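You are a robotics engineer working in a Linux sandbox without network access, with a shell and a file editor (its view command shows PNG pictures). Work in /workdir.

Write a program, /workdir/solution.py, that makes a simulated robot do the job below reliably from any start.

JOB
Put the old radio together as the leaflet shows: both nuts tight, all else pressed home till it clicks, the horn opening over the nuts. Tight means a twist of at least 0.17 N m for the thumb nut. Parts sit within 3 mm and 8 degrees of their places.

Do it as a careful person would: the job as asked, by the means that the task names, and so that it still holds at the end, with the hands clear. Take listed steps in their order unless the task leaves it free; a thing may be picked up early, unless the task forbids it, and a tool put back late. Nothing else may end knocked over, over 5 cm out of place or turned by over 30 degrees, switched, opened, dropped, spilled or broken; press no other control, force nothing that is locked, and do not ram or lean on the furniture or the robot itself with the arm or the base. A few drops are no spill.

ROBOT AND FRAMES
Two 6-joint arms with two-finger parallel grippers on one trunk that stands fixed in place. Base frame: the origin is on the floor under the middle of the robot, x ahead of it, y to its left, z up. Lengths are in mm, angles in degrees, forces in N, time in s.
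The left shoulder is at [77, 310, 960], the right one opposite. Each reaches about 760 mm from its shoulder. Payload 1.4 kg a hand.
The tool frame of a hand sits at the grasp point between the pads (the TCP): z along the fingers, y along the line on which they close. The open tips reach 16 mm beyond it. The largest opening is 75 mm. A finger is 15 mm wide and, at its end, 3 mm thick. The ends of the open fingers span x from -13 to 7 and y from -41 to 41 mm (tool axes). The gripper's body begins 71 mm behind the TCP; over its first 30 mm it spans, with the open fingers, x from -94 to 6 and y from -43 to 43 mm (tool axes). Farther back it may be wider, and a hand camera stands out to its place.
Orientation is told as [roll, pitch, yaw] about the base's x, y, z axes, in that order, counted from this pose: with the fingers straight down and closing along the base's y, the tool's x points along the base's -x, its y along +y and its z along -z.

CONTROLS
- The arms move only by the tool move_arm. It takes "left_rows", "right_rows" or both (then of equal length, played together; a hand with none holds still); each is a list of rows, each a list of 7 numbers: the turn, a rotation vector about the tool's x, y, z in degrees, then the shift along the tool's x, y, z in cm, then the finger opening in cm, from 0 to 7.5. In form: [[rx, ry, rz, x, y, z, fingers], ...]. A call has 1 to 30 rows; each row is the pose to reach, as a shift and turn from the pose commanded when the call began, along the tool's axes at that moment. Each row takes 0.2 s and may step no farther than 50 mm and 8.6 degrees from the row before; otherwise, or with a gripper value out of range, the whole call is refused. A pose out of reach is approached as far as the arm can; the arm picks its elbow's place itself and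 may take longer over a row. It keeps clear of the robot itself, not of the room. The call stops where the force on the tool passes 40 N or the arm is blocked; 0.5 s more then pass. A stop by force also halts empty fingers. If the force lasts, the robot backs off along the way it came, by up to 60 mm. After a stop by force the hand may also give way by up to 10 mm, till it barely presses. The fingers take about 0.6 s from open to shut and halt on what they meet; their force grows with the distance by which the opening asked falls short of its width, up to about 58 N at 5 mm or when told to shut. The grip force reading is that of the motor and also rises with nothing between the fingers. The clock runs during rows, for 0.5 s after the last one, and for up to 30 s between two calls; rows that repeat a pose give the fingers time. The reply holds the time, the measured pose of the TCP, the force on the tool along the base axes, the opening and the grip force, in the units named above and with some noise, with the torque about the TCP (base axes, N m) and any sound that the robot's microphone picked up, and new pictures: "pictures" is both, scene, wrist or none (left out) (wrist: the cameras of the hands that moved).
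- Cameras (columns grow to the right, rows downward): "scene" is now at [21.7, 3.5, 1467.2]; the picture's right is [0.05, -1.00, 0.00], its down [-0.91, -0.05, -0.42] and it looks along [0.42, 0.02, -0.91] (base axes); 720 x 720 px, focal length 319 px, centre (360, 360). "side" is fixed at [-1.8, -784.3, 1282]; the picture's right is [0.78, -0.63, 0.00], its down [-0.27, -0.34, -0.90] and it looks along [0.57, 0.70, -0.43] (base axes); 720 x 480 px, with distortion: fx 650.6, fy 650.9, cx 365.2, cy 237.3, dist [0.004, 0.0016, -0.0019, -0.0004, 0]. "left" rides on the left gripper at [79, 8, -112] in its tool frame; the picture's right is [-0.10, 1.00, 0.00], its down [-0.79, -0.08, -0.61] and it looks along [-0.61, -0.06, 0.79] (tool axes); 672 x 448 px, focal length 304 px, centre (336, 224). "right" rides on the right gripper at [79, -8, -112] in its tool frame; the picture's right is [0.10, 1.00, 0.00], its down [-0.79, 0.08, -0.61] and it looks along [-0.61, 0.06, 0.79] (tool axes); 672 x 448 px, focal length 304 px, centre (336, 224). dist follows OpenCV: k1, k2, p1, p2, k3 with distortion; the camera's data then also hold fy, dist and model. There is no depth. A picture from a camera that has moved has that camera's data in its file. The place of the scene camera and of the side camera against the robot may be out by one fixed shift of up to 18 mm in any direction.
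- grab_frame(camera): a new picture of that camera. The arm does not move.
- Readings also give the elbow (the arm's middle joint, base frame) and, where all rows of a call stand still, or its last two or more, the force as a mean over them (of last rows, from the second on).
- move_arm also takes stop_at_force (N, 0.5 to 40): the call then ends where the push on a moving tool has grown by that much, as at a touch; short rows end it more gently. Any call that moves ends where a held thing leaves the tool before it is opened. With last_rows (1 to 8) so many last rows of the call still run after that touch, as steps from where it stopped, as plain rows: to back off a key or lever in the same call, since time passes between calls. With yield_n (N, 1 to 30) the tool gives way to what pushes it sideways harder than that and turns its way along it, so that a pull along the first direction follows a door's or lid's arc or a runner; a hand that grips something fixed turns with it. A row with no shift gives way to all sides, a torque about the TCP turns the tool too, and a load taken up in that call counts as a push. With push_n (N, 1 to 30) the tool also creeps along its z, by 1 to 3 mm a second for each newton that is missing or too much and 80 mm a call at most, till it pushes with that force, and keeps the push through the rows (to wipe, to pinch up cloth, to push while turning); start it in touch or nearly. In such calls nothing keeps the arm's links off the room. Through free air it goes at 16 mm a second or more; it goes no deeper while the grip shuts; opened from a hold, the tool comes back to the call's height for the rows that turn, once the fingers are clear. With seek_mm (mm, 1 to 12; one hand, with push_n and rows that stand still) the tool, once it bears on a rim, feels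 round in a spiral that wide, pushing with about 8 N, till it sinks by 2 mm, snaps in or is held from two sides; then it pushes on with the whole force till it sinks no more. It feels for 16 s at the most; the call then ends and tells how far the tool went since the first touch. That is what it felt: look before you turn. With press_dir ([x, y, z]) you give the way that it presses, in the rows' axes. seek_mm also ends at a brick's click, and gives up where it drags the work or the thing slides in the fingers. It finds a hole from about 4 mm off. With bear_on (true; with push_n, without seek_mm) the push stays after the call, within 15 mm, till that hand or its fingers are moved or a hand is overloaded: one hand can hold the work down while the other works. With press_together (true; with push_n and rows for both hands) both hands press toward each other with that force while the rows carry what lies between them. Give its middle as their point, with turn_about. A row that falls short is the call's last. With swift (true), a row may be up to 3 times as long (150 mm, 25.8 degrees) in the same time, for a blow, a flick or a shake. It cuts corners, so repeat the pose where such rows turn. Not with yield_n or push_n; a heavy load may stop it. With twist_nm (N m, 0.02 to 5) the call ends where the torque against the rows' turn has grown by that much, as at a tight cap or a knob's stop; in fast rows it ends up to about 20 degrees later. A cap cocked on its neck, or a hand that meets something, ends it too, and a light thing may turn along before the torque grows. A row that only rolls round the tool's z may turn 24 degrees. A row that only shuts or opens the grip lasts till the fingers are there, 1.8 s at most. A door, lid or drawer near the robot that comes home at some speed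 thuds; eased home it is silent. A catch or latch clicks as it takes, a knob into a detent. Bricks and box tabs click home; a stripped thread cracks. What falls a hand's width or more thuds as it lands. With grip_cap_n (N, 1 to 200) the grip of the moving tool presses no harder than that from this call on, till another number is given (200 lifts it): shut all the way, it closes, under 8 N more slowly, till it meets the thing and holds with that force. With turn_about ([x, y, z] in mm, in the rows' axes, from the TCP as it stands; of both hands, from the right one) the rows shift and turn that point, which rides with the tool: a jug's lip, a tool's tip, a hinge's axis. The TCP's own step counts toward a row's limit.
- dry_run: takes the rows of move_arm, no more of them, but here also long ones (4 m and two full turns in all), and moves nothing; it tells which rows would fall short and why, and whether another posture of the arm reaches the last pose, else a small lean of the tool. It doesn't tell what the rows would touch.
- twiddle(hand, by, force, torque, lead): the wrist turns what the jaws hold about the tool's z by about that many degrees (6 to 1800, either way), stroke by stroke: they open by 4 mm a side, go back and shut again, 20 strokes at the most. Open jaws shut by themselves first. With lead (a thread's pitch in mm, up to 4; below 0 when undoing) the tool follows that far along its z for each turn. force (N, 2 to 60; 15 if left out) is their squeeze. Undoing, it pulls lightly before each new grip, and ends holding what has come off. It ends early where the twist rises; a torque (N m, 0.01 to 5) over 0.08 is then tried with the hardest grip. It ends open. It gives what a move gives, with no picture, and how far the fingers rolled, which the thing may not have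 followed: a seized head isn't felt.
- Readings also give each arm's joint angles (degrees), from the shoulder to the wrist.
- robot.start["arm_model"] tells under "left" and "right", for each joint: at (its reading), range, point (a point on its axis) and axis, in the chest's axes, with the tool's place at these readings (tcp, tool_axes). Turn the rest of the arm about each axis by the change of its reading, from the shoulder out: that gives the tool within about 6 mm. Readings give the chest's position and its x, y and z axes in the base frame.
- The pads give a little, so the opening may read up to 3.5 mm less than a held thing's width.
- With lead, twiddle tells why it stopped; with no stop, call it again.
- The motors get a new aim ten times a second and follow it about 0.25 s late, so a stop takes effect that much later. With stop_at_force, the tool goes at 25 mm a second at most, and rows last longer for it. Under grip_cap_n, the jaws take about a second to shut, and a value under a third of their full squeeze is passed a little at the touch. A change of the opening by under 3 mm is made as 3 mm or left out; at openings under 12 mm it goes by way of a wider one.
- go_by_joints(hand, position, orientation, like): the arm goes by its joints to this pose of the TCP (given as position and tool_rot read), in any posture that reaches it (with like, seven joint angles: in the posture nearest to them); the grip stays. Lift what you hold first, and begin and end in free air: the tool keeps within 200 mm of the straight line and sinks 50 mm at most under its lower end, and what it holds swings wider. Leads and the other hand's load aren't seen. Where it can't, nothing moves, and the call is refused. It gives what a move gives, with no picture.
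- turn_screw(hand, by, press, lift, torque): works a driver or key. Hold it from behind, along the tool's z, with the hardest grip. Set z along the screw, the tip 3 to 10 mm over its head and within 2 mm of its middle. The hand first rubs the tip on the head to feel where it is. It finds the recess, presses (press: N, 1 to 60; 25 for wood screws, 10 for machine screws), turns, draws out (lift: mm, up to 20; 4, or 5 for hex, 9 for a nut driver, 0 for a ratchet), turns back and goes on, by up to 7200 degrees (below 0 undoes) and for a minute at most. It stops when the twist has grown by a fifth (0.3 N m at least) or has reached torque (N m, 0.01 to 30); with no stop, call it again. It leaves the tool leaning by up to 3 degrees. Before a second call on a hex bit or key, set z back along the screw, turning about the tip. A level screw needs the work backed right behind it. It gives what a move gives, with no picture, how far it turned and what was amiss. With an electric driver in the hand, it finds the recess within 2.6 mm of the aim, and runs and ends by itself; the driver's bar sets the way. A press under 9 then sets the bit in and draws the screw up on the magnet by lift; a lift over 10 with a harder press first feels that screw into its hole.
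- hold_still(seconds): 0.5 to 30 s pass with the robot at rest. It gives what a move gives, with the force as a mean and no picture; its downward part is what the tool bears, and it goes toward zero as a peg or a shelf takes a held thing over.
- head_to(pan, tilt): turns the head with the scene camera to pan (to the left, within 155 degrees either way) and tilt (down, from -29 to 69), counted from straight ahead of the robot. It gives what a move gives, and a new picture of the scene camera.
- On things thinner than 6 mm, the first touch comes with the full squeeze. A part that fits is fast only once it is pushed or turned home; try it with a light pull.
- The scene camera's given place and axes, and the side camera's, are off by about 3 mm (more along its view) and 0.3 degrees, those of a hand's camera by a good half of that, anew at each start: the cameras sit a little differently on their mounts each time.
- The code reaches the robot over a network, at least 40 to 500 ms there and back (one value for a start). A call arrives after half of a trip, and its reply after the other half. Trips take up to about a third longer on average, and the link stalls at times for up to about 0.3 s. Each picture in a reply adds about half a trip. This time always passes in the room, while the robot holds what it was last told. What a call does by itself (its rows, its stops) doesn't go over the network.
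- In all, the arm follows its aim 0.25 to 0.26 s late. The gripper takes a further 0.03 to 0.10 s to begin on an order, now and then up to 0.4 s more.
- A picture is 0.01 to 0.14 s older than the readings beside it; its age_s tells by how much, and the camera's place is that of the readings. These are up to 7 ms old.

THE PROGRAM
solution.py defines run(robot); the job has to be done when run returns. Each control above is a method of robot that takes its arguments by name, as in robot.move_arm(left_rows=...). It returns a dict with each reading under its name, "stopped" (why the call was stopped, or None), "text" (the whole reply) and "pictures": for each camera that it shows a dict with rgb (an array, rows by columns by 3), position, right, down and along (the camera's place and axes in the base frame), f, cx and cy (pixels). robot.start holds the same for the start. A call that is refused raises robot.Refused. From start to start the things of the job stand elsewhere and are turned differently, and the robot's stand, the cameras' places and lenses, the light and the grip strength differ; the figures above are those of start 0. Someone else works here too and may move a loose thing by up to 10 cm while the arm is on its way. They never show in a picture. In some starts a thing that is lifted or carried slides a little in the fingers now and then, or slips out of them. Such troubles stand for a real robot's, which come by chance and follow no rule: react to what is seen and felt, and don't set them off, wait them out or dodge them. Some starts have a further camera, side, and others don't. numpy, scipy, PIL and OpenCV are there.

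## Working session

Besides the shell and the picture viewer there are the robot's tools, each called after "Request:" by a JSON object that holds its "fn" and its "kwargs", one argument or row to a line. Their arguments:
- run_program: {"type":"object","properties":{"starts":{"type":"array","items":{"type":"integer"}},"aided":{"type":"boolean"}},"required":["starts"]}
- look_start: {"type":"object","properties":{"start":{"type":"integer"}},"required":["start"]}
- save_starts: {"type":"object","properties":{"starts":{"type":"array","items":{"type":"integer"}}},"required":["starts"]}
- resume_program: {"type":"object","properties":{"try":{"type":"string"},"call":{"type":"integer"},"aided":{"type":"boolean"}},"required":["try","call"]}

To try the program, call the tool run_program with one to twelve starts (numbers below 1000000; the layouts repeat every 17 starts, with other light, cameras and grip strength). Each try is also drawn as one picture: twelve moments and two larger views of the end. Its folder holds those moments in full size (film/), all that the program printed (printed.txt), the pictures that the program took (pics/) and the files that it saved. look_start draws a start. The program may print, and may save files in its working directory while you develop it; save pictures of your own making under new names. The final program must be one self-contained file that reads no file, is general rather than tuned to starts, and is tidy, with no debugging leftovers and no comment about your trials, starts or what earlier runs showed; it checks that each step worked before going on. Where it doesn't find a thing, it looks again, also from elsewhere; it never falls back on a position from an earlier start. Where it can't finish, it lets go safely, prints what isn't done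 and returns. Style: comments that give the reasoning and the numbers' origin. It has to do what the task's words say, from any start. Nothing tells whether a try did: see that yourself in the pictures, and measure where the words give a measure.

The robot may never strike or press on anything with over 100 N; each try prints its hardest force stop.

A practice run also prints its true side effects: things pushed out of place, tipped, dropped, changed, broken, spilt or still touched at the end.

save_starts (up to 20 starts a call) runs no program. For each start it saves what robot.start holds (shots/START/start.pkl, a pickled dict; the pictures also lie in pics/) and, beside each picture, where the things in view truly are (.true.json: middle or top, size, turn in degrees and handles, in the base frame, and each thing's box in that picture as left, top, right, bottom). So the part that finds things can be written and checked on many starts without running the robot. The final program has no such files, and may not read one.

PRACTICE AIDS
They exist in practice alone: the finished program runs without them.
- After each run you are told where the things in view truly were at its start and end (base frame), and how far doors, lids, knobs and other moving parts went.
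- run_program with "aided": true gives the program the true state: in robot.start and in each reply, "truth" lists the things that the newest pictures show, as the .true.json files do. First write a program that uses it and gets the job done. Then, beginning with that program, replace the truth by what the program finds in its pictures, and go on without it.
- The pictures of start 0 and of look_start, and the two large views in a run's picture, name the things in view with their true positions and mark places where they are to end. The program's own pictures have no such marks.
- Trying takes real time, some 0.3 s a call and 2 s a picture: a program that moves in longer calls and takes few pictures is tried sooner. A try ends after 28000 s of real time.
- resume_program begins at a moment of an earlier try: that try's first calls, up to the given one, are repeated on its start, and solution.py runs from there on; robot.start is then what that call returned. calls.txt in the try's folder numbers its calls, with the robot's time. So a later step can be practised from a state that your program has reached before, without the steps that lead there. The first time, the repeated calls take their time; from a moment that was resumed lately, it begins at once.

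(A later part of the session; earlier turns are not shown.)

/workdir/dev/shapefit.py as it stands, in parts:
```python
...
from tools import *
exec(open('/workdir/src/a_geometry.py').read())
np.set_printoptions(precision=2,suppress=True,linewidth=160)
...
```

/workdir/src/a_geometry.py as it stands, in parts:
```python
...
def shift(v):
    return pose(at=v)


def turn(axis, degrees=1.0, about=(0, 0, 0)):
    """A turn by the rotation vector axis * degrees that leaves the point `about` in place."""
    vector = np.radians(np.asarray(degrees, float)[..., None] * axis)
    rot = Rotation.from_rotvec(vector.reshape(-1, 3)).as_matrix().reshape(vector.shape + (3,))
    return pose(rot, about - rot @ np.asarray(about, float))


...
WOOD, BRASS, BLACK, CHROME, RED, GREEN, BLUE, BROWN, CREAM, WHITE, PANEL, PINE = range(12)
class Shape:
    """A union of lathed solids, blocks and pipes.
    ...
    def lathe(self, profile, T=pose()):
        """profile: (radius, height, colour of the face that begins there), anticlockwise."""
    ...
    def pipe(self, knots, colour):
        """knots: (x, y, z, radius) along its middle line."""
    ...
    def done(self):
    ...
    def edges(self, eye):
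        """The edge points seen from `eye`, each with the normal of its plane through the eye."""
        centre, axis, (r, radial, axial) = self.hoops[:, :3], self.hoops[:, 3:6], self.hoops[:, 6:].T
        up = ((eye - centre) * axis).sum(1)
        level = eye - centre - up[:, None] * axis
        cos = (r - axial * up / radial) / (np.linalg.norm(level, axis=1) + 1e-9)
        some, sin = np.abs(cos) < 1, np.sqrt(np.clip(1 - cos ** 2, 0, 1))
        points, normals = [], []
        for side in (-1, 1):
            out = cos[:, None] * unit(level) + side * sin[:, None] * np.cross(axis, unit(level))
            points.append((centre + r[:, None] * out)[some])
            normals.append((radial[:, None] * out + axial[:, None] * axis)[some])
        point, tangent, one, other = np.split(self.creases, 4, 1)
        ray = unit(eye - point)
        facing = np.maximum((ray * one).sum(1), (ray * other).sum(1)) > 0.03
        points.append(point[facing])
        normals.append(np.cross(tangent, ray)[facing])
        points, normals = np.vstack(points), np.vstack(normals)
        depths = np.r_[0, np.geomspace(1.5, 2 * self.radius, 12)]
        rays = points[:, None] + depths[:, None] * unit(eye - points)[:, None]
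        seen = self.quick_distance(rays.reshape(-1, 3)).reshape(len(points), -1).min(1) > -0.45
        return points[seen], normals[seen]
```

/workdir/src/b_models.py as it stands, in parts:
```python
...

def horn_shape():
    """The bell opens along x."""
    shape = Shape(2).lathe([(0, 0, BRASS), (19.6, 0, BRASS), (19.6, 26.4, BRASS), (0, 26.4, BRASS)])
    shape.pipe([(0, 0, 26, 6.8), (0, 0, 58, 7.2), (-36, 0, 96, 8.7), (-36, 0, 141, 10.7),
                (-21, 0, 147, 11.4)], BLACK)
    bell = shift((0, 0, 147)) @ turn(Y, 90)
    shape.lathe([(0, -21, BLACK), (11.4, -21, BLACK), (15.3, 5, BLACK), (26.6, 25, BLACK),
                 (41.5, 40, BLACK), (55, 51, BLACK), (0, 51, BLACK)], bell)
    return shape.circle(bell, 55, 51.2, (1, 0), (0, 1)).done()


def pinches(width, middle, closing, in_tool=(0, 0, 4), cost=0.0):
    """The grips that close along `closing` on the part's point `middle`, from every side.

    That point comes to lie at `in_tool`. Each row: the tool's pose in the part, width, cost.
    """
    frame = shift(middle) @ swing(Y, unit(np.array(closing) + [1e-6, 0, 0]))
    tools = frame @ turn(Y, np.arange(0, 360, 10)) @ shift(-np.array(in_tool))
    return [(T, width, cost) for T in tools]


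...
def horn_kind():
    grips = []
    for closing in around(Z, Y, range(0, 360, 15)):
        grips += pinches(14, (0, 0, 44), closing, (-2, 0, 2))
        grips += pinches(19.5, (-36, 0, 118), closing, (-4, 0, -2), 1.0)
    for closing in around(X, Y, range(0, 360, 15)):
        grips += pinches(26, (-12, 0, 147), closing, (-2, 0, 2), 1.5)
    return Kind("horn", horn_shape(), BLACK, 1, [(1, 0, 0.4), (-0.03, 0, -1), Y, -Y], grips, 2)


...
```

View /workdir/v/b.png

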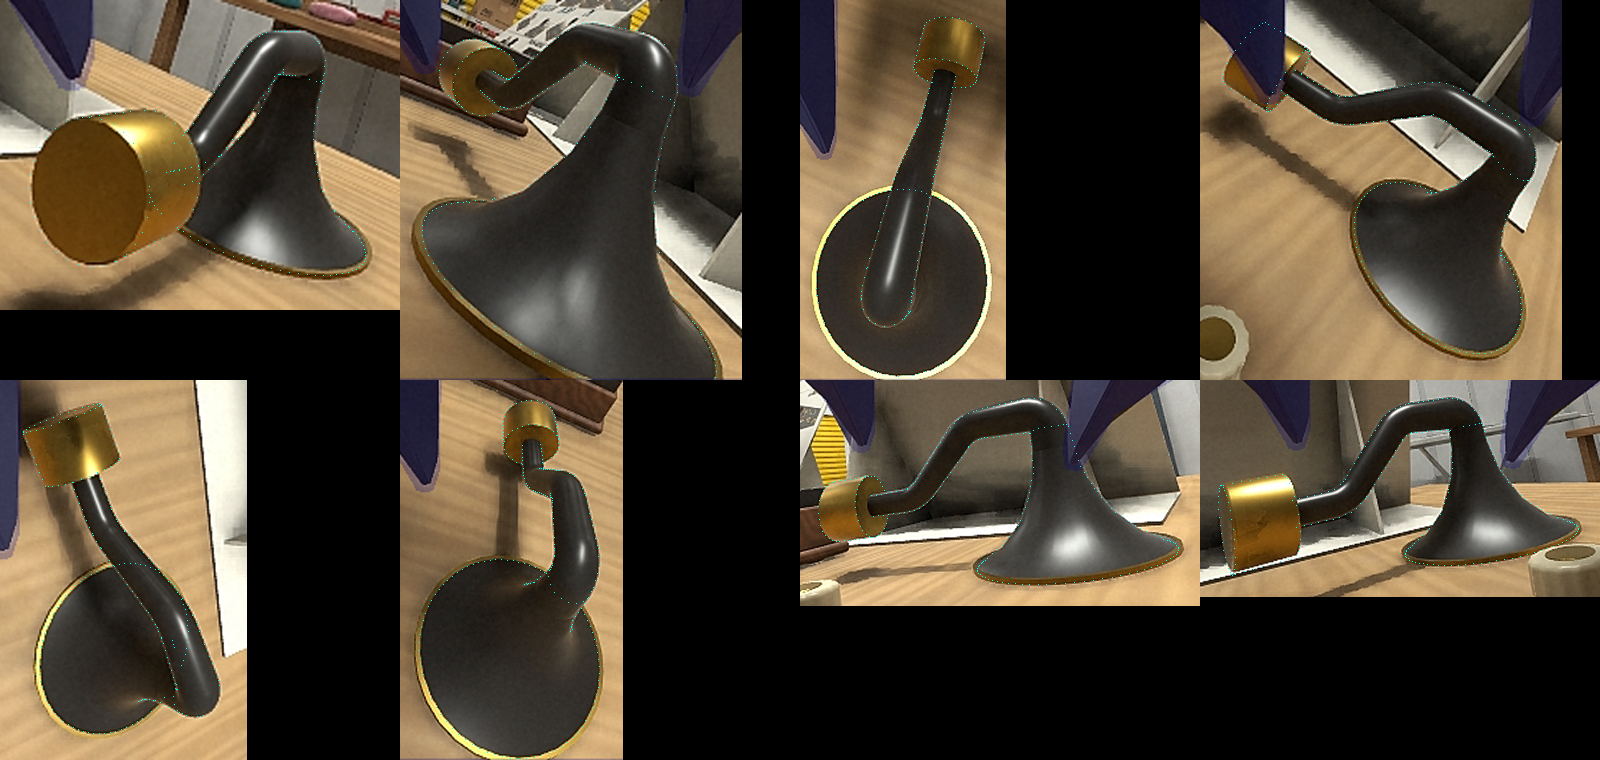

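```bash
cd /workdir; python - <<'E'
s=open('src/b_models.py').read()
a=s.index('def horn_shape');b=s.index('def pinches')
s=s[:a]+'''def horn_shape():
    """The bell opens along x."""
    shape = Shape(2).lathe([(0, 0, BRASS), (19.8, 0, BRASS), (19.8, 27.5, BRASS), (0, 27.5, BRASS)])
    shape.pipe([(x, 0, z, r) for x, z, r in [
        (0, 27, 6.6), (0, 52, 7.1), (-1.4, 59, 7.3), (-5.4, 65, 7.4), (-34.3, 94.2, 8.4),
        (-38.6, 100.6, 8.7), (-40, 108, 9), (-40, 138.5, 10.3), (-37.7, 145.6, 10.6),
        (-31.4, 149.5, 10.9), (-27, 150, 11.2)]], BLACK)
    flare = [(0, -30), (9, -30), (11.2, -27), (13.4, -6), (19.3, 9), (26.8, 22), (38.6, 32.6)]
    rim = [(53, 42), (56, 42), (56, 45.3)]
    return shape.lathe([(r, z, BLACK) for r, z in flare] + [(r, z, BRASS) for r, z in rim]
                       + [(53, 45.3, BLACK), (0, 45.3, BLACK)], shift((0, 0, 150)) @ turn(Y, 90)).done()


'''+s[b:]
s=s.replace('''pinches(19.5, (-36, 0, 118), closing, (-4, 0, -2), 1.0)''','''pinches(19.3, (-40, 0, 122), closing, (-4, 0, -2), np.inf)''')
s=s.replace('''pinches(26, (-12, 0, 147), closing, (-2, 0, 2), 1.5)''','''pinches(24.5, (-19, 0, 150), closing, (-2, 0, 2), np.inf)''')
open('src/b_models.py','w').write(s)
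s=open('src/a_geometry.py').read()
s=s.replace("np.geomspace(1.5, 2 * self.radius, 12)]","np.geomspace(1.5, 2 * self.radius, 12 * round(self.fine))]")
open('src/a_geometry.py','w').write(s)
E
grep -hE "PLAN|tilt|peck|pushed|eased|stroke|span|nut \[|SETB|rel |line up" runs/012_start8/log.txt runs/012_start5/log.txt | cut -c1-210
```

```text
 100.4 PLAN link R grip 23 at [-0.   1.2 21.6] z [0.0, -0.34, -0.94] cost 2.2 take 1.2 put 0.9 final
 125.5   line up right gap 14.9 [ 2.1  3.7 10.6] [-1.2  0.   2.2] [-1.1 -0.4 -0.9] [ 0.2  0.2 -0.1]
 129.3   line up right gap 14.9 [-0.7  0.3  0.8] [-0.7  0.3 -0.7] [-1.2 -0.4 -0.8] [ 0.2  0.1 -0.1]
 129.3 tilt 18.666009529231996 lever [  30.2    8.  -277.6]
 136.5    peck -2.5 0 -> [ 1.6  0.7 -2.8] lag [ 0.1  0.6  0.2 -0.6 -0.3  0.2] [1.7, 0.9, 11.7]
 146.5    peck 2.5 0 -> [-4.3  0.1 -2.3] lag [ 0.   0.6  0.3 -0.9 -0.2  0.4] [-5.3, -2.5, 9.1]
 155.0    peck 4.5 0 -> [-5.7  0.6 -2.3] lag [-0.1  0.6  0.2 -0.8  0.3 -0. ] [-0.4, -0.4, 8.1]
 162.6    peck 0.7 2.5 -> [-0.5  1.8 -6.2] lag [ 0.2  0.3 -0.1  0.1 -0.2  0.3] [-0.2, -0.8, 1.2]
 169.7    peck 0.7 -2.5 -> [-2.5 -2.4 -2.2] lag [ 0.   0.9 -0.2 -0.5 -0.1  0.3] [2.5, 2.2, 9.7]
 173.0   line up right gap 14.9 [-2.1 -0.7 -0.2] [ 0.2 -0.2 -1.2] [ 0.9  0.3 -0.8] [0.2 0.2 0.1]
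 178.1    peck 0.7 0 -> [-1.  -0.2 -6.2] lag [ 0.   0.3 -0.  -0.1  0.   0.3] [-1.7, -1.4, 0.2]
 180.3     pushed 2 h [-0.7 -1.2  0.3] F [2.4, 0.7, 1.3] T [-0.02, 0.02, 0.01] lag [ 0.1  0.3 -0.1  0.5 -0.1  0. ] gap 14.9 t 136.6 
 182.6     pushed 4 h [-0.9 -1.3  0. ] F [4.1, 1.7, 3.9] T [0.14, -0.05, 0.01] lag [-0.   0.2  0.3  0.5  0.1 -0. ] gap 14.9 t 138.1 
 185.3     pushed 8 h [-1.1 -1.4 -0.8] F [-3.7, -1.6, 5.8] T [0.12, -0.16, -0.06] lag [ 0.   0.4  0.4  1.1  0.1 -0.1] gap 14.9 t 139.7 
 188.0     pushed 12 h [-1.2 -2.1 -1.1] F [-3.5, -2.0, 10.3] T [0.2, -0.16, 0.05] lag [ 0.1  0.6  0.9  1.4  0.2 -0. ] gap 14.9 t 141.3 
 190.5     pushed 16 h [-2.2 -2.1 -2.2] F [-2.7, -2.3, 14.2] T [0.32, -0.26, 0.05] lag [-0.1  0.9  0.8  2.1  0.4 -0.1] gap 14.9 t 142.9 
 192.9     pushed 20 h [-2.7 -2.6 -3. ] F [-2.2, -0.7, 18.7] T [0.14, -0.37, -0.03] lag [ 0.   1.   1.3  2.4  0.4 -0.1] gap 14.9 t 144.5 
 195.6     pushed 25 h [-5.2 -3.5 -4.7] F [0.3, 1.2, 21.3] T [0.19, -0.32, -0.01] lag [-0.1  1.5  1.   3.2  0.6 -0. ] gap 14.9 t 146.0 
 198.6     eased 3 h [-0.8 -2.1 -0.6] F [4.3, 2.0, 8.6] T [-0.18, -0.01, -0.05] lag [-0.   0.4  0.6  0.7  0.3 -0. ] gap 14.9 t 147.8 
 200.9     eased 1 h [ 0.1 -2.1  0.3] F [-4.1, -2.2, -0.1] T [-0.05, -0.07, -0.01] lag [ 0.1  0.2  0.   0.3 -0.1 -0.1] gap 14.9 t 149.4 
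 202.2   rel held [-0.2  0.5  0.4] [-0.4 -0.1 -0.3]
 206.2   rel [-0.   0.3  0.1] [ 0.2  0.3 -0.2]
 206.3 PLAN thumb nut R grip 16 at [-1.2  0.  21.1] z [0.34, -0.0, -0.94] cost 4.8 take 1.3 put 3.5 final
 209.2   take thumb nut [ 3.1  1.  -1.6] [ 0.2  0.1 -0.1]
 211.6   at grip thumb nut [ 2.  -1.2  0.9] [-0.3  0.6  0. ]
 219.7 SETBACK it slipped out of the fingers
 226.5 PLAN thumb nut R grip 16 at [-1.2  0.  21.1] z [0.34, -0.0, -0.94] cost 4.8 take 1.3 put 3.5 final
 231.4   take thumb nut [ 3.8  0.4 -0.9] [ 0.2  0.2 -0.1]
 234.2   at grip thumb nut [2.2 2.7 0.8] [0.5 0.7 0.1]
 244.5   line up right gap 23.4 [-4.7  0.4 10.5] [ 1.4  0.3 -0.6] [ 2.4  0.6 -1.2] [ 0.  -0.3  0.3]
 249.0   line up right gap 23.4 [ 0.7  0.2 -0.4] [0.2 0.3 0.2] [ 1.2  1.  -0.5] [-0.3  0.   0.1]
 249.0 tilt 20.077682126028165 lever [   2.4   19.  -274.5]
 254.4    peck 0.7 0 -> [ 0.1 -0.3  0.5] lag [ 0.1  0.2  0.8 -1.  -0.   0.4] [3.7, 2.4, 6.9]
 254.4 span 180.0 tilt 20.664563729857193 slack [21.8 29.9 37.  42.6 46.4 48.2 48.  45.8 41.7 35.8 28.4 20.1 11.3] room [ 6.6  6.5  5.5  3.9  3.3  0.2 -0.2  0.7 -0.5 -0.4  1.2  3.2  5. ]
 260.1     stroke 0 twist 0.05 grip 17 h [ 0.7  0.7 10.4] F [-9.0, -4.4, -0.1] T [-0.01, -0.07, 0.03] lag [ 0.1 -0.2  1.  -0.7 -0.1  0.5] gap 23.8 t 204.3 
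 261.4      nut [ 2.   0.5 10.8] [(None, None), (None, None)]
 268.7     stroke 1 twist 0.05 grip 41 h [0.2 0.9 9.5] F [0.7, 0.6, 1.1] T [0.01, 0.04, 0.02] lag [ 0.   0.   0.5 -0.4  0.   0.3] gap 0.0 t 214.7 
 273.6     stroke 2 twist 0.10 grip 36 h [0.2 0.7 8.7] F [2.5, 2.1, 1.1] T [-0.03, 0.0, 0.03] lag [-0.   0.3 -0.2  0.2  0.1  0.4] gap 0.0 t 224.7 
 280.6     stroke 3 twist 0.05 grip 36 h [-0.3  1.5  8.8] F [-2.8, -1.7, 0.1] T [-0.04, 0.02, -0.02] lag [-0.   0.4 -0.2  0.1 -0.1  0.2] gap 0.0 t 234.8 
 281.6      nut [-0.2 -1.2  3.5] [(None, None), (None, None)]
 290.4     stroke 4 twist 0.07 grip 32 h [1.1 0.4 9.8] F [-6.4, -3.0, -0.1] T [0.0, -0.02, 0.05] lag [ 0.   0.3 -0.   0.1 -0.   0.3] gap 0.0 t 245.4 
 296.1     stroke 5 twist 0.01 grip 32 h [0.2 1.2 9.6] F [-6.3, -2.7, -1.2] T [0.03, 0.0, 0.08] lag [-0.1  0.   0.5 -0.5 -0.1  0.2] gap 0.0 t 255.7 
 302.2     stroke 6 twist 0.06 grip 32 h [0.7 0.2 9.3] F [-4.3, -2.0, 1.1] T [-0.05, 0.01, 0.05] lag [ 0.1  0.1  0.5 -0.4 -0.1  0.4] gap 0.0 t 265.7 
 303.1      nut [1.7 1.5 9.5] [(None, None), (None, None)]
 309.0     stroke 7 twist -0.01 grip 34 h [1.  0.5 9.2] F [4.2, 1.9, 1.2] T [-0.03, 0.01, 0.01] lag [ 0.  -0.   0.7 -0.5 -0.1  0.1] gap 0.0 t 276.2 
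 315.8     stroke 8 twist -0.06 grip 30 h [1.3 0.9 9.1] F [-3.0, -2.2, 0.1] T [-0.02, 0.0, -0.02] lag [ 0.  -0.2  1.1 -0.8 -0.1 -0. ] gap 0.0 t 286.5 
 323.2     stroke 9 twist 0.07 grip 32 h [0.7 0.5 9.1] F [-3.1, -1.5, 0.2] T [0.0, 0.02, 0.01] lag [ 0.1  0.5 -0.1  0.1 -0.1  0.3] gap 0.0 t 296.9 
 324.3      nut [ 2.3 -3.6  5.7] [(None, None), (None, None)]
 331.0     stroke 10 twist 0.04 grip 32 h [1.6 0.2 8.4] F [1.7, 0.4, 0.9] T [-0.03, 0.01, -0.02] lag [ 0.1  0.1  0.6 -0.3 -0.1  0.4] gap 0.0 t 307.8 
 336.8     stroke 11 twist 0.03 grip 29 h [1.3 0.3 7.9] F [-7.6, -4.2, -0.5] T [0.03, 0.0, 0.06] lag [ 0.   0.2  0.3 -0.1  0.   0.2] gap 0.0 t 318.1 
 344.2     stroke 12 twist -0.01 grip 31 h [1.8 1.1 7.3] F [-6.5, -2.8, 0.5] T [-0.03, -0.04, 0.01] lag [-0.1 -0.4  1.3 -0.8  0.1  0.2] gap 0.0 t 328.5 
 345.2      nut [-0.1  1.2  3.9] [(None, None), (None, None)]
 355.3     stroke 13 twist 0.05 grip 36 h [1.3 0.8 7.5] F [-7.5, -4.1, 0.1] T [-0.03, -0.02, 0.03] lag [ 0.  -0.1  0.9 -0.5 -0.   0.4] gap 0.0 t 339.3 
 362.8     stroke 14 twist 0.01 grip 29 h [1.8 0.8 7.1] F [-7.5, -3.5, -0.6] T [-0.03, -0.01, 0.0] lag [ 0.  -0.1  0.9 -0.5 -0.1  0.2] gap 0.0 t 349.5 
 369.8     stroke 15 twist 0.07 grip 32 h [1.1 1.1 7.4] F [-5.4, -2.4, 0.1] T [0.03, 0.0, 0.0] lag [ 0.   0.2  0.5 -0.3 -0.1  0.4] gap 0.0 t 359.6 
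 371.1      nut [ 0.7 -0.8  1.9] [(None, None), (None, None)]
 379.5     stroke 16 twist 0.02 grip 32 h [2.2 1.  7.1] F [4.7, 2.4, -0.3] T [-0.03, 0.03, 0.01] lag [ 0.  -0.2  1.3 -0.8 -0.   0.4] gap 0.0 t 370.5 
 388.5     stroke 17 twist 0.05 grip 31 h [1.8 0.  6.1] F [-4.6, -2.0, -0.2] T [0.0, -0.04, 0.01] lag [ 0.1 -0.2  1.2 -0.8  0.1  0.5] gap 0.0 t 380.6 
 397.6     stroke 18 twist 0.06 grip 29 h [2.2 0.5 6.1] F [-8.0, -3.4, 0.6] T [-0.01, 0.01, 0.03] lag [ 0.1 -0.1  1.  -0.5 -0.   0.5] gap 0.0 t 390.8 
 398.7      nut [-0.3  7.4  9.1] [(None, None), (None, None)]
 405.8     stroke 19 twist 0.03 grip 30 h [1.7 1.  6. ] F [-5.5, -3.2, -0.3] T [0.01, 0.03, 0.03] lag [ 0.1 -0.4  1.6 -1.1 -0.3  0.5] gap 0.0 t 401.6 
 412.6     stroke 20 twist 0.01 grip 4 h [2.1 1.  5.9] F [-6.0, -2.0, 0.2] T [0.02, -0.02, 0.02] lag [-0.  -0.2  1.3 -0.8  0.1  0.3] gap 0.0 t 411.8 
 416.9     stroke 21 twist -0.00 grip 22 h [2.6 0.  5.9] F [1.5, 0.8, 0.6] T [-0.01, -0.08, 0.03] lag [0. 0. 0. 0. 0. 0.] gap 0.0 t 419.1 
 418.1      nut [0.2 1.3 5.6] [(None, None), (None, None)]
 104.9 PLAN brown knob R grip 14 at [ 7.3 -0.  19.6] z [-0.64, 0.0, -0.77] cost 2.3 take 1.0 put 1.3 final
 113.2 SETBACK it is not where it was
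 121.5 PLAN cream knob R grip 12 at [ 0.4 -0.  23.2] z [0.17, -0.0, -0.98] cost 2.2 take 1.0 put 1.3 final
 145.3   line up right gap 23.2 [-1.5 -0.2  9.6] [-0.7  0.8 -0. ] [ 0.1 -0.1  0.1] [0.1 0.1 0.1]
 150.7   line up right gap 23.2 [1.3 0.3 0.3] [-0.5  0.4  0.1] [ 0.4 -0.8  0.8] [ 0.1 -0.1  0. ]
 150.7 tilt 11.044916901831472 lever [  -0.4    3.2 -283.5]
 156.5    peck 0.7 0 -> [ 0.  -0.2 -1.7] lag [ 0.1  0.7 -0.1 -0.2 -0.  -0.1] [4.1, 1.7, 8.5]
 163.4    peck 2.5 0 -> [-2.   0.1 -2. ] lag [ 0.   0.6  0.1 -0.3 -0.2  0.1] [5.1, 1.9, 10.6]
 169.7    peck 1 1.5 -> [-0.2  1.3 -8.3] lag [ 0.  -0.2  0.1  0.2 -0.2 -0.1] [3.3, 0.7, 0.9]
 171.7     pushed 2 h [-1.8  0.8  0.9] F [-2.4, -1.1, 3.3] T [0.02, 0.03, 0.05] lag [-0.   0.   0.4 -0.4 -0.  -0.3] gap 23.2 t 130.3 
 173.7     pushed 4 h [-2.   1.1  0.6] F [5.6, 2.2, 7.3] T [-0.03, 0.07, 0.02] lag [-0.   0.2  0.3 -0.2 -0.1 -0.2] gap 23.2 t 131.8 
 176.8     pushed 8 h [-2.3  1.3 -0. ] F [3.5, 1.3, 9.4] T [-0.03, 0.03, -0.02] lag [-0.   0.2  0.8 -0.3 -0.2 -0.2] gap 23.2 t 133.3 
 179.6     pushed 12 h [-2.6  1.1 -0.5] F [-1.9, -0.8, 10.5] T [0.0, 0.02, 0.02] lag [-0.   0.3  1.1 -0.4 -0.2 -0.2] gap 23.2 t 134.8 
 181.8     pushed 16 h [-2.7  0.5 -1.4] F [1.3, 0.4, 14.3] T [0.0, 0.0, 0.01] lag [ 0.1  0.6  1.2 -0.2 -0.3 -0.1] gap 23.2 t 136.3 
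 184.2     pushed 20 h [-2.4  0.6 -2.9] F [-2.1, -1.1, 16.9] T [0.03, -0.05, 0.02] lag [-0.   0.8  1.4  0.  -0.3 -0.2] gap 23.2 t 137.8 snap
 186.4     eased 3 h [-1.4  0.9 -1. ] F [3.8, 2.4, 7.6] T [-0.04, 0.02, 0.01] lag [-0.   0.2  0.6 -0.3  0.1 -0.1] gap 23.2 t 139.3 
 189.7     eased 1 h [-0.9  0.8 -0.2] F [-6.8, -1.9, 2.2] T [0.04, -0.04, 0.02] lag [ 0.  -0.1  0.5 -0.4  0.1 -0.1] gap 23.2 t 140.8 
 191.2   rel held [ 0.4 -0.1  0.3] [ 0.1  0.2 -0.3]
 195.9   rel [ 0.  -0.1  1.4] [ 0.3 -1.4 -0.1]
 196.0 PLAN red valve L grip 24 at [ 3.5 -0.  51. ] z [-0.87, 0.0, -0.5] cost 2.6 take 1.6 put 0.9 final
 215.9   line up left gap 31.8 [2.6 0.5 0.1] [-0.1 -3.4 -0.3] [ 0.1 -0.4  0.5] [-0.3 -0.   0.2]
 219.5   line up left gap 31.8 [24.2 -3.   6.2] [ -0.8 -18.8  -0.6] [ 0.1 -0.3  0.3] [-0.3 -0.1  0.2]
 219.5 SETBACK the way is out of reach
```

```bash
cd /workdir; grep -hE "PLAN|tilt|peck|pushed|eased|SETB|rel |line up" runs/012_start3/log.txt runs/012_start0/log.txt | cut -c1-190; df -h /workdir | tail -1; grep -B1 -A16 "heard" runs/012_start5/replies.txt | head -30 | cut -c1-200
```

```text
  98.3 PLAN horn R grip 379 at [ -9.3   0.  147.7] z [-0.5, -0.0, -0.87] cost 2.8 take 0.4 put 2.4 final
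 118.0   line up right gap 22.4 [ 1.3 -4.1  3.3] [-0.1 -1.   0.1] [-0.6  3.7  3.1] [ 0.5  0.9 -0.2]
 121.9   line up right gap 22.4 [4.  2.9 1.7] [ 0.4 -0.2 -0.6] [-3.5  2.6  0.6] [0.2 0.5 0.3]
 125.7   line up right gap 22.4 [-4.1 -1.1  2.2] [-0.3  0.1 -0.1] [-1.7  2.8  1. ] [0.3 0.9 0. ]
 129.8   line up right gap 22.4 [1.5 2.  0.6] [ 0.2  1.  -0.4] [-3.2  0.8 -0.1] [0.1 0.1 0.6]
 129.8 tilt 31.013066070064276 lever [  78.1   11.6 -402.8]
 135.2    peck 0.7 0 -> [7.6 0.1 0.3] lag [ 0.1  0.2  0.6  0.6 -0.   0.4] [-7.5, -3.1, -1.3]
 144.0    peck 2.5 0 -> [ 0.7 -0.4 -0.3] lag [-0.1 -0.2  1.4 -0.8  0.2  0.1] [6.1, 1.8, 6.7]
 153.2    peck 1 1.5 -> [ 1.8  2.6 -1.1] lag [ 0.1  0.   0.8 -0.3 -0.4  0.2] [-7.7, -3.3, -0.1]
 161.5    peck 1 -1.5 -> [-1.9 -0.7 -1.4] lag [ 0.1 -0.2  1.2 -1.2 -0.5  0.4] [-8.9, -3.4, -0.9]
 167.4     pushed 2 h [-2.5  0.6 18.3] F [6.0, 2.0, 7.9] T [0.0, 0.4, 0.03] lag [-0.   1.2 -1.1  1.1 -0.1  0.3] gap 22.4 t 121.8 
 169.7     pushed 4 h [ 1.7  1.5 16.7] F [3.9, 1.3, 10.2] T [0.0, 0.41, 0.02] lag [ 0.   1.5 -0.9  2.5  0.1  0.4] gap 22.4 t 123.2 
 172.0     pushed 8 h [ 1.7  0.9 15.9] F [-5.6, -2.7, 5.9] T [0.07, 0.22, 0.04] lag [ 0.   1.1 -0.   3.   0.3  0.3] gap 22.4 t 124.7 
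 174.5     pushed 12 h [ 1.9  0.9 14.5] F [-4.6, -2.7, 10.8] T [0.14, 0.33, 0.02] lag [-0.   1.2  0.4  4.3  0.6  0.2] gap 22.4 t 126.1 
 176.7     pushed 16 h [ 2.8  0.5 12.8] F [-3.9, -1.3, 12.9] T [0.08, 0.26, -0.02] lag [0.  1.6 0.2 6.  0.8 0.2] gap 22.4 t 127.5 
 178.8     pushed 20 h [ 7.1  0.9 10.9] F [-0.6, -1.0, 17.4] T [0.08, 0.39, 0.03] lag [0.  1.9 0.2 8.1 1.1 0.2] gap 22.4 t 129.0 
 181.3     eased 3 h [14.   0.8 14.8] F [-7.2, -2.0, 0.4] T [0.03, -0.04, -0.02] lag [ 0.1  0.9 -0.6  2.4  0.4  0.2] gap 22.8 t 130.6 
 184.1     eased 1 h [14.3 -0.8 15.3] F [-7.9, -2.0, -3.3] T [-0.02, -0.09, 0.01] lag [ 0.   0.9 -1.5  1.2  0.2  0.1] gap 22.8 t 132.4 
 185.5   rel held [-19.1  -2.4  11.1] [-0.6 -1.9  1.5]
 191.5   rel [-5.  -3.7 -7.1] [-0.6 -2.3  1. ]
 191.5 PLAN green coil L grip 196 at [12.  -0.8 53.1] z [-0.94, 0.12, -0.32] cost 5.1 take 3.4 put 1.7 final
 214.9   line up left gap 49.0 [ 2.  -2.   9.6] [-0.2 -0.6 -0.2] [-2.2  2.6 -0.4] [0.4 0.3 0. ]
 217.6   line up left gap 49.0 [ 0.3  1.2 -1.4] [-0.5 -0.5  0.2] [-2.1  2.6 -0.7] [0.6 0.2 0. ]
 217.6 tilt 71.1400827689977 lever [ -34.6 -183.8 -148.6]
 221.4    peck 0.7 0 -> [ 0.5  0.6 -2.8] lag [ 0.   0.2 -0.1 -0.7  0.6 -0.3] [1.1, 0.6, 0.3]
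 226.7    peck 2.5 0 -> [-2.6  1.8 -2.2] lag [-0.2 -0.6  1.5 -2.7  1.  -1.4] [-6.4, -0.8, 4.0]
 232.9    peck 1 1.5 -> [-0.1  0.5 -5. ] lag [ 0.1  0.4 -0.2 -0.6 -0.2  0.1] [-6.3, -0.8, 2.6]
 235.1     pushed 2 h [ 0.1  0.6 -0.5] F [-1.4, -0.4, 3.2] T [0.04, 0.02, -0.05] lag [ 0.1  0.4  0.3 -0.7  0.4 -0.1] gap 49.0 t 173.5 
 237.3     pushed 4 h [ 0.1  0.7 -0.9] F [3.4, 1.5, 3.2] T [0.05, 0.03, 0.01] lag [ 0.1  0.5 -0.  -0.4  2.7 -0.2] gap 49.0 t 174.9 
 239.5     pushed 8 h [-0.1  2.  -2.9] F [-4.1, -0.5, 8.9] T [-0.08, 0.02, 0.02] lag [ 0.   0.6  0.6 -1.8  5.3 -0.8] gap 49.0 t 176.4 
 241.7     pushed 12 h [ 0.1  3.  -4.7] F [-1.7, -0.5, 13.4] T [-0.02, 0.03, -0.03] lag [ 0.1  0.9  0.5 -2.3  8.7 -1.2] gap 49.0 t 177.8 
 244.0     pushed 16 h [-0.3  3.6 -6.6] F [2.5, 0.0, 16.7] T [-0.24, 0.13, -0.3] lag [ 0.1  1.3  0.3 -2.8 12.  -1.2] gap 49.0 t 179.2 snap
 246.6     eased 3 h [ 0.9  2.2 -2.7] F [-2.7, -1.6, 5.4] T [0.11, -0.05, 0.06] lag [ 0.2  0.6  0.1 -0.6  2.7 -0.4] gap 48.6 t 181.1 
 248.6     eased 1 h [ 1.1  0.6 -1. ] F [3.6, 2.0, -1.3] T [-0.08, -0.04, -0.17] lag [ 0.2  0.5 -0.4  0.4  1.  -0.2] gap 48.6 t 182.5 
 249.8   rel held [-0.3 -0.1 -0.7] [-0.3  0.1 -0.6]
 254.0   rel [-1.3  0.8 -0.7] [ 0.5  0.7 -0.9]
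 254.6 PLAN silver valve L grip 56 at [ 8.8 -0.  79.8] z [-0.87, 0.0, -0.5] cost 9.8 take 0.7 put 1.2 spare
 261.0 PLAN silver valve L grip 56 at [ 8.8 -0.  79.8] z [-0.87, 0.0, -0.5] cost 9.8 take 0.7 put 1.2 spare
 269.3 SETBACK the fingers did not close on it as they should
 276.1 PLAN blue coil L grip 198 at [12.   0.7 49.1] z [-1.0, 0.0, 0.0] cost 14.0 take 2.8 put 1.6 spare
 294.4 PLAN blue coil L grip 151 at [-7.9  0.  60.2] z [0.77, -0.0, -0.64] cost 3.3 take 2.1 put 1.2 final
 314.8   line up left gap 48.3 [-6.4  0.8  8.6] [ 0.4  0.5 -1.2] [ 2.7 -0.7 -0.6] [-0.7 -0.3 -0.7]
 317.3   line up left gap 48.3 [ 2.5 -1.  -1.2] [ 0.1 -1.9 -1. ] [ 3.1 -0.3  0.1] [-0.8 -0.3 -0.6]
 320.4   line up left gap 48.3 [-1.6  0.  -0.3] [0.2 2.7 1.5] [ 2.6 -0.1  0.9] [-0.7 -0.3 -0.6]
 323.8   line up left gap 48.3 [0.6 0.2 0.8] [ 0.4 -0.2 -1.1] [0.8 0.8 0.1] [-0.8 -0.4 -0.3]
 323.8 tilt 51.29642708790099 lever [  19.8 -124.5 -291.6]
 328.4    peck 0.7 0 -> [ 2.7 -1.7 -2.4] lag [-0.   0.2  0.4 -0.3  1.4  0.4] [-5.9, 2.7, 7.4]
 334.7    peck 2.5 0 -> [-0.9 -1.4 -2.1] lag [-0.3  0.6 -0.1 -0.1  1.4  0.2] [1.9, 1.9, 7.1]
 339.2    peck 1 1.5 -> [ 0.8  1.4 -2.3] lag [-0.1  0.6 -0.1  0.2  0.9  0.3] [1.1, 2.7, 7.4]
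 343.2    peck 1 -1.5 -> [-0.8 -2.  -2.2] lag [-0.2  0.7 -0.1 -0.2  0.6  0.4] [-3.0, 1.6, 5.9]
 345.8     pushed 2 h [-1.6  1.1  9.4] F [2.7, 2.0, 7.8] T [0.11, 0.2, 0.04] lag [-0.2  0.6 -0.8  1.1  1.6  0.5] gap 48.3 t 278.2 
 347.4     pushed 4 h [-1.9 -0.   7.6] F [1.0, 3.6, 13.2] T [0.12, 0.32, -0.07] lag [-0.2  1.2 -0.3  1.4  2.9  0.8] gap 48.3 t 279.7 
 348.7     pushed 8 h [-2.3 -0.3  7.2] F [2.4, 2.3, 14.8] T [0.03, 0.34, -0.05] lag [-0.2  1.1 -0.4  2.9  4.8  0.6] gap 48.3 t 281.1 
 350.1     pushed 12 h [-3.1  0.4  6.3] F [-3.5, 2.4, 16.2] T [-0.17, 0.31, -0.05] lag [-0.   1.3  0.1  3.4  6.4  0.7] gap 48.3 t 282.6 
 351.5     pushed 16 h [-4.8  1.5  4.7] F [0.0, 1.8, 21.4] T [-0.18, 0.41, -0.04] lag [-0.1  1.4  0.5  4.1  8.6  0.7] gap 48.3 t 284.0 
 353.1     pushed 20 h [-6.8  2.8  2.2] F [0.7, 1.6, 25.2] T [-0.18, 0.43, 0.03] lag [ 0.   1.6  0.6  5.2 10.5  0.9] gap 48.3 t 285.4 
 355.5     eased 3 h [-2.2 -1.5  8.2] F [-2.5, 3.2, 10.6] T [0.01, 0.17, 0.03] lag [-0.2  0.6 -0.   2.1  2.7  0.6] gap 48.3 t 287.3 
 357.1     eased 1 h [-1.4 -3.1 10.1] F [-5.7, 2.0, 4.2] T [0.01, 0.01, 0.02] lag [ 0.   0.5 -0.5  1.1  0.8  0.3] gap 48.3 t 288.7 
 358.3   rel held [ 0.7  2.4 11. ] [ 3.7 -1.6 -4. ]
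 362.3   rel [ 4.1 -0.3 -2.5] [-1.3  3.   3.1]
  97.6 PLAN blue coil L grip 162 at [11.4 -0.  55.3] z [-0.87, 0.0, -0.5] cost 4.0 take 3.2 put 0.8 final
 126.1   line up left gap 48.4 [ 1.1 -2.   8. ] [-1.4 -0.1  0.3] [0.7 1.1 0.6] [0.1 0.1 0.2]
 131.8   line up left gap 48.4 [ 1.  -2.8  1.9] [-2.7  0.   0.1] [-0.6  1.3  0.3] [-0.   0.2  0. ]
 137.2   line up left gap 48.4 [ 0.6 -3.7 -0. ] [-3.5  0.3 -0. ] [-1.9  1.7 -0.1] [-0.2  0.1  0. ]
 142.8   line up left gap 48.4 [ 0.2 -8.6 -0.6] [-8.9  0.3  0.1] [-1.6  1.6  0.9] [-0.5 -0.2 -0.1]
 147.9 tilt 60.297574210409586 lever [ -17.9 -175.8 -188.6]
 155.4    peck -2.5 0 -> [ 4.5  0.8 -3.2] lag [ 0.  -0.2  0.6 -0.6  0.6 -0.2] [-6.9, -0.1, 2.4]
 163.0    peck 2.5 0 -> [-1.4  1.3 -5.1] lag [ 0.1 -0.3  0.8 -0.7  0.4  0.1] [-8.2, -1.1, 0.8]
 170.0    peck 4.5 0 -> [-4.6  2.  -3.2] lag [ 0.  -0.1  1.1 -1.1  0.2  0. ] [-7.6, -1.9, 1.7]
 177.3    peck 0.7 2.5 -> [-0.6  0.9 -4.5] lag [-0.   0.8 -1.4  0.4  0.5  0.3] [-10.3, 0.0, 2.5]
 184.5    peck 0.7 -2.5 -> [-0.1  0.4 -4.2] lag [-0.  -0.   0.4  0.2  0.2  0.3] [-6.3, -0.6, 0.7]
 188.3   line up left gap 48.4 [ 0.2 -2.3  0.8] [-0.7 -0.6  0.1] [-2.   1.4  0.7] [-0.3  0.3  0. ]
 194.1    peck 0.7 0 -> [-0.9  0.2 -4.6] lag [-0.   0.6 -0.8  0.3 -0.   0.3] [-6.1, -0.7, 1.6]
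 196.3     pushed 2 h [-0.2  1.1  0.4] F [-9.9, -0.9, 4.8] T [0.08, -0.09, 0.15] lag [ 0.1  0.7 -0.7  0.5  1.4  0.2] gap 48.4 t 142.9 
 198.6     pushed 4 h [ 0.3  1.8 -0.3] F [4.1, 0.2, 5.8] T [0.63, -0.17, 0.2] lag [-0.   0.4  0.   0.2  3.1 -0.1] gap 48.4 t 144.3 
 201.1     pushed 8 h [ 0.1  3.6 -2.6] F [4.0, -1.3, 11.0] T [0.75, -0.23, 0.54] lag [ 0.   0.6  0.5 -0.2  5.9 -0.2] gap 48.4 t 145.8 
 203.1     pushed 12 h [-0.1  4.4 -4.4] F [0.1, -2.4, 15.8] T [0.94, -0.41, 0.75] lag [ 0.2  1.5 -0.3  0.8  9.2 -0.2] gap 48.4 t 147.3 
 205.5     pushed 16 h [-0.2  5.3 -6.9] F [0.2, -2.8, 20.6] T [1.02, -0.4, 0.68] lag [ 0.2  2.  -0.5  1.2 12.3 -0.7] gap 48.4 t 148.8 
 207.4     pushed 20 h [-1.5  6.6 -9.8] F [-4.7, -4.1, 25.3] T [1.15, -0.55, 1.05] lag [ 0.3  1.4  1.6 -1.1 15.3 -1.1] gap 48.4 t 150.3 
 210.1     eased 3 h [ 0.2  3.2 -0.2] F [-8.6, -0.1, 10.8] T [0.7, -0.3, 0.32] lag [ 0.1  0.5  0.9 -0.7  4.  -1.3] gap 48.4 t 152.4 
 212.4     eased 1 h [-0.2  0.7  2.6] F [0.1, 0.0, 0.7] T [0.04, -0.13, -0.02] lag [ 0.   0.2 -0.6  0.7  2.2 -0.8] gap 48.4 t 153.9 
 213.6   rel held [-0.8 -0.2  3.5] [-0.8  2.7  0.2]
 218.3   rel [-1.4  0.4  0. ] [-0.1  0.7 -0.1]
 218.8 PLAN silver valve L grip 56 at [ 8.8 -0.  79.8] z [-0.87, 0.0, -0.5] cost 8.9 take 0.7 put 0.6 spare
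 225.2 PLAN silver valve L grip 59 at [ 9. -0. 75.] z [-1.0, 0.0, -0.0] cost 10.8 take 1.4 put 0.7 spare
 228.9 PLAN silver valve L grip 81 at [ 6.8 -0.   4.8] z [-0.87, 0.0, 0.5] cost 11.1 take 0.4 put 1.0 spare
 233.3 PLAN silver valve L grip 56 at [ 8.8 -0.  79.8] z [-0.87, 0.0, -0.5] cost 10.6 take 2.4 put 0.6 spare
 236.5 SETBACK it is not where it was
 246.6 PLAN horn R grip 224 at [-35.2   3.1 121.1] z [0.24, 0.91, -0.34] cost 17.0 take 3.9 put 1.0 spare
 257.6 PLAN horn R grip 6 at [-32.3  -0.  115.5] z [0.87, -0.0, 0.5] cost 20.4 take 0.5 put 0.6 spare
 266.4 PLAN horn R grip 5 at [-31.9  -0.  116.2] z [0.77, -0.0, 0.64] cost 20.6 take 0.5 put 0.6 spare
 292.7 PLAN horn R grip 147 at [-0.2 -0.  46.8] z [0.77, 0.0, -0.64] cost 13.2 take 0.8 put 0.8 spare
 299.0 SETBACK it is not where it was
/dev/vda        252G  2.3G   79G   3% /
head pan, tilt: [-0.1, 56.0]
heard: snap
=== 59 move_arm {'right_rows': 4}
t: 139.3
left_position: [208.9, 514.2, 1040.2]
left_tool_rot: [-0.3, -9.7, 55.2]
left_ft_force: [0.4, -0.2, 0.2]
left_wrist_torque: [0.01, -0.03, 0.01]
left_finger_gap: 75.0
left_grasp_force: 0.1
left_joint angles: [-55.4, -0.2, 0.0, 90.1, 80.4, 89.7, -0.1]
left_elbow: [71.0, 316.0, 1224.1]
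right_position: [493.6, -118.7, 828.0]
right_tool_rot: [1.0, -11.6, 14.0]
right_ft_force: [3.8, 2.4, 7.6]
right_wrist_torque: [-0.04, 0.02, 0.01]
right_finger_gap: 23.2
right_grasp_force: 50.1
```

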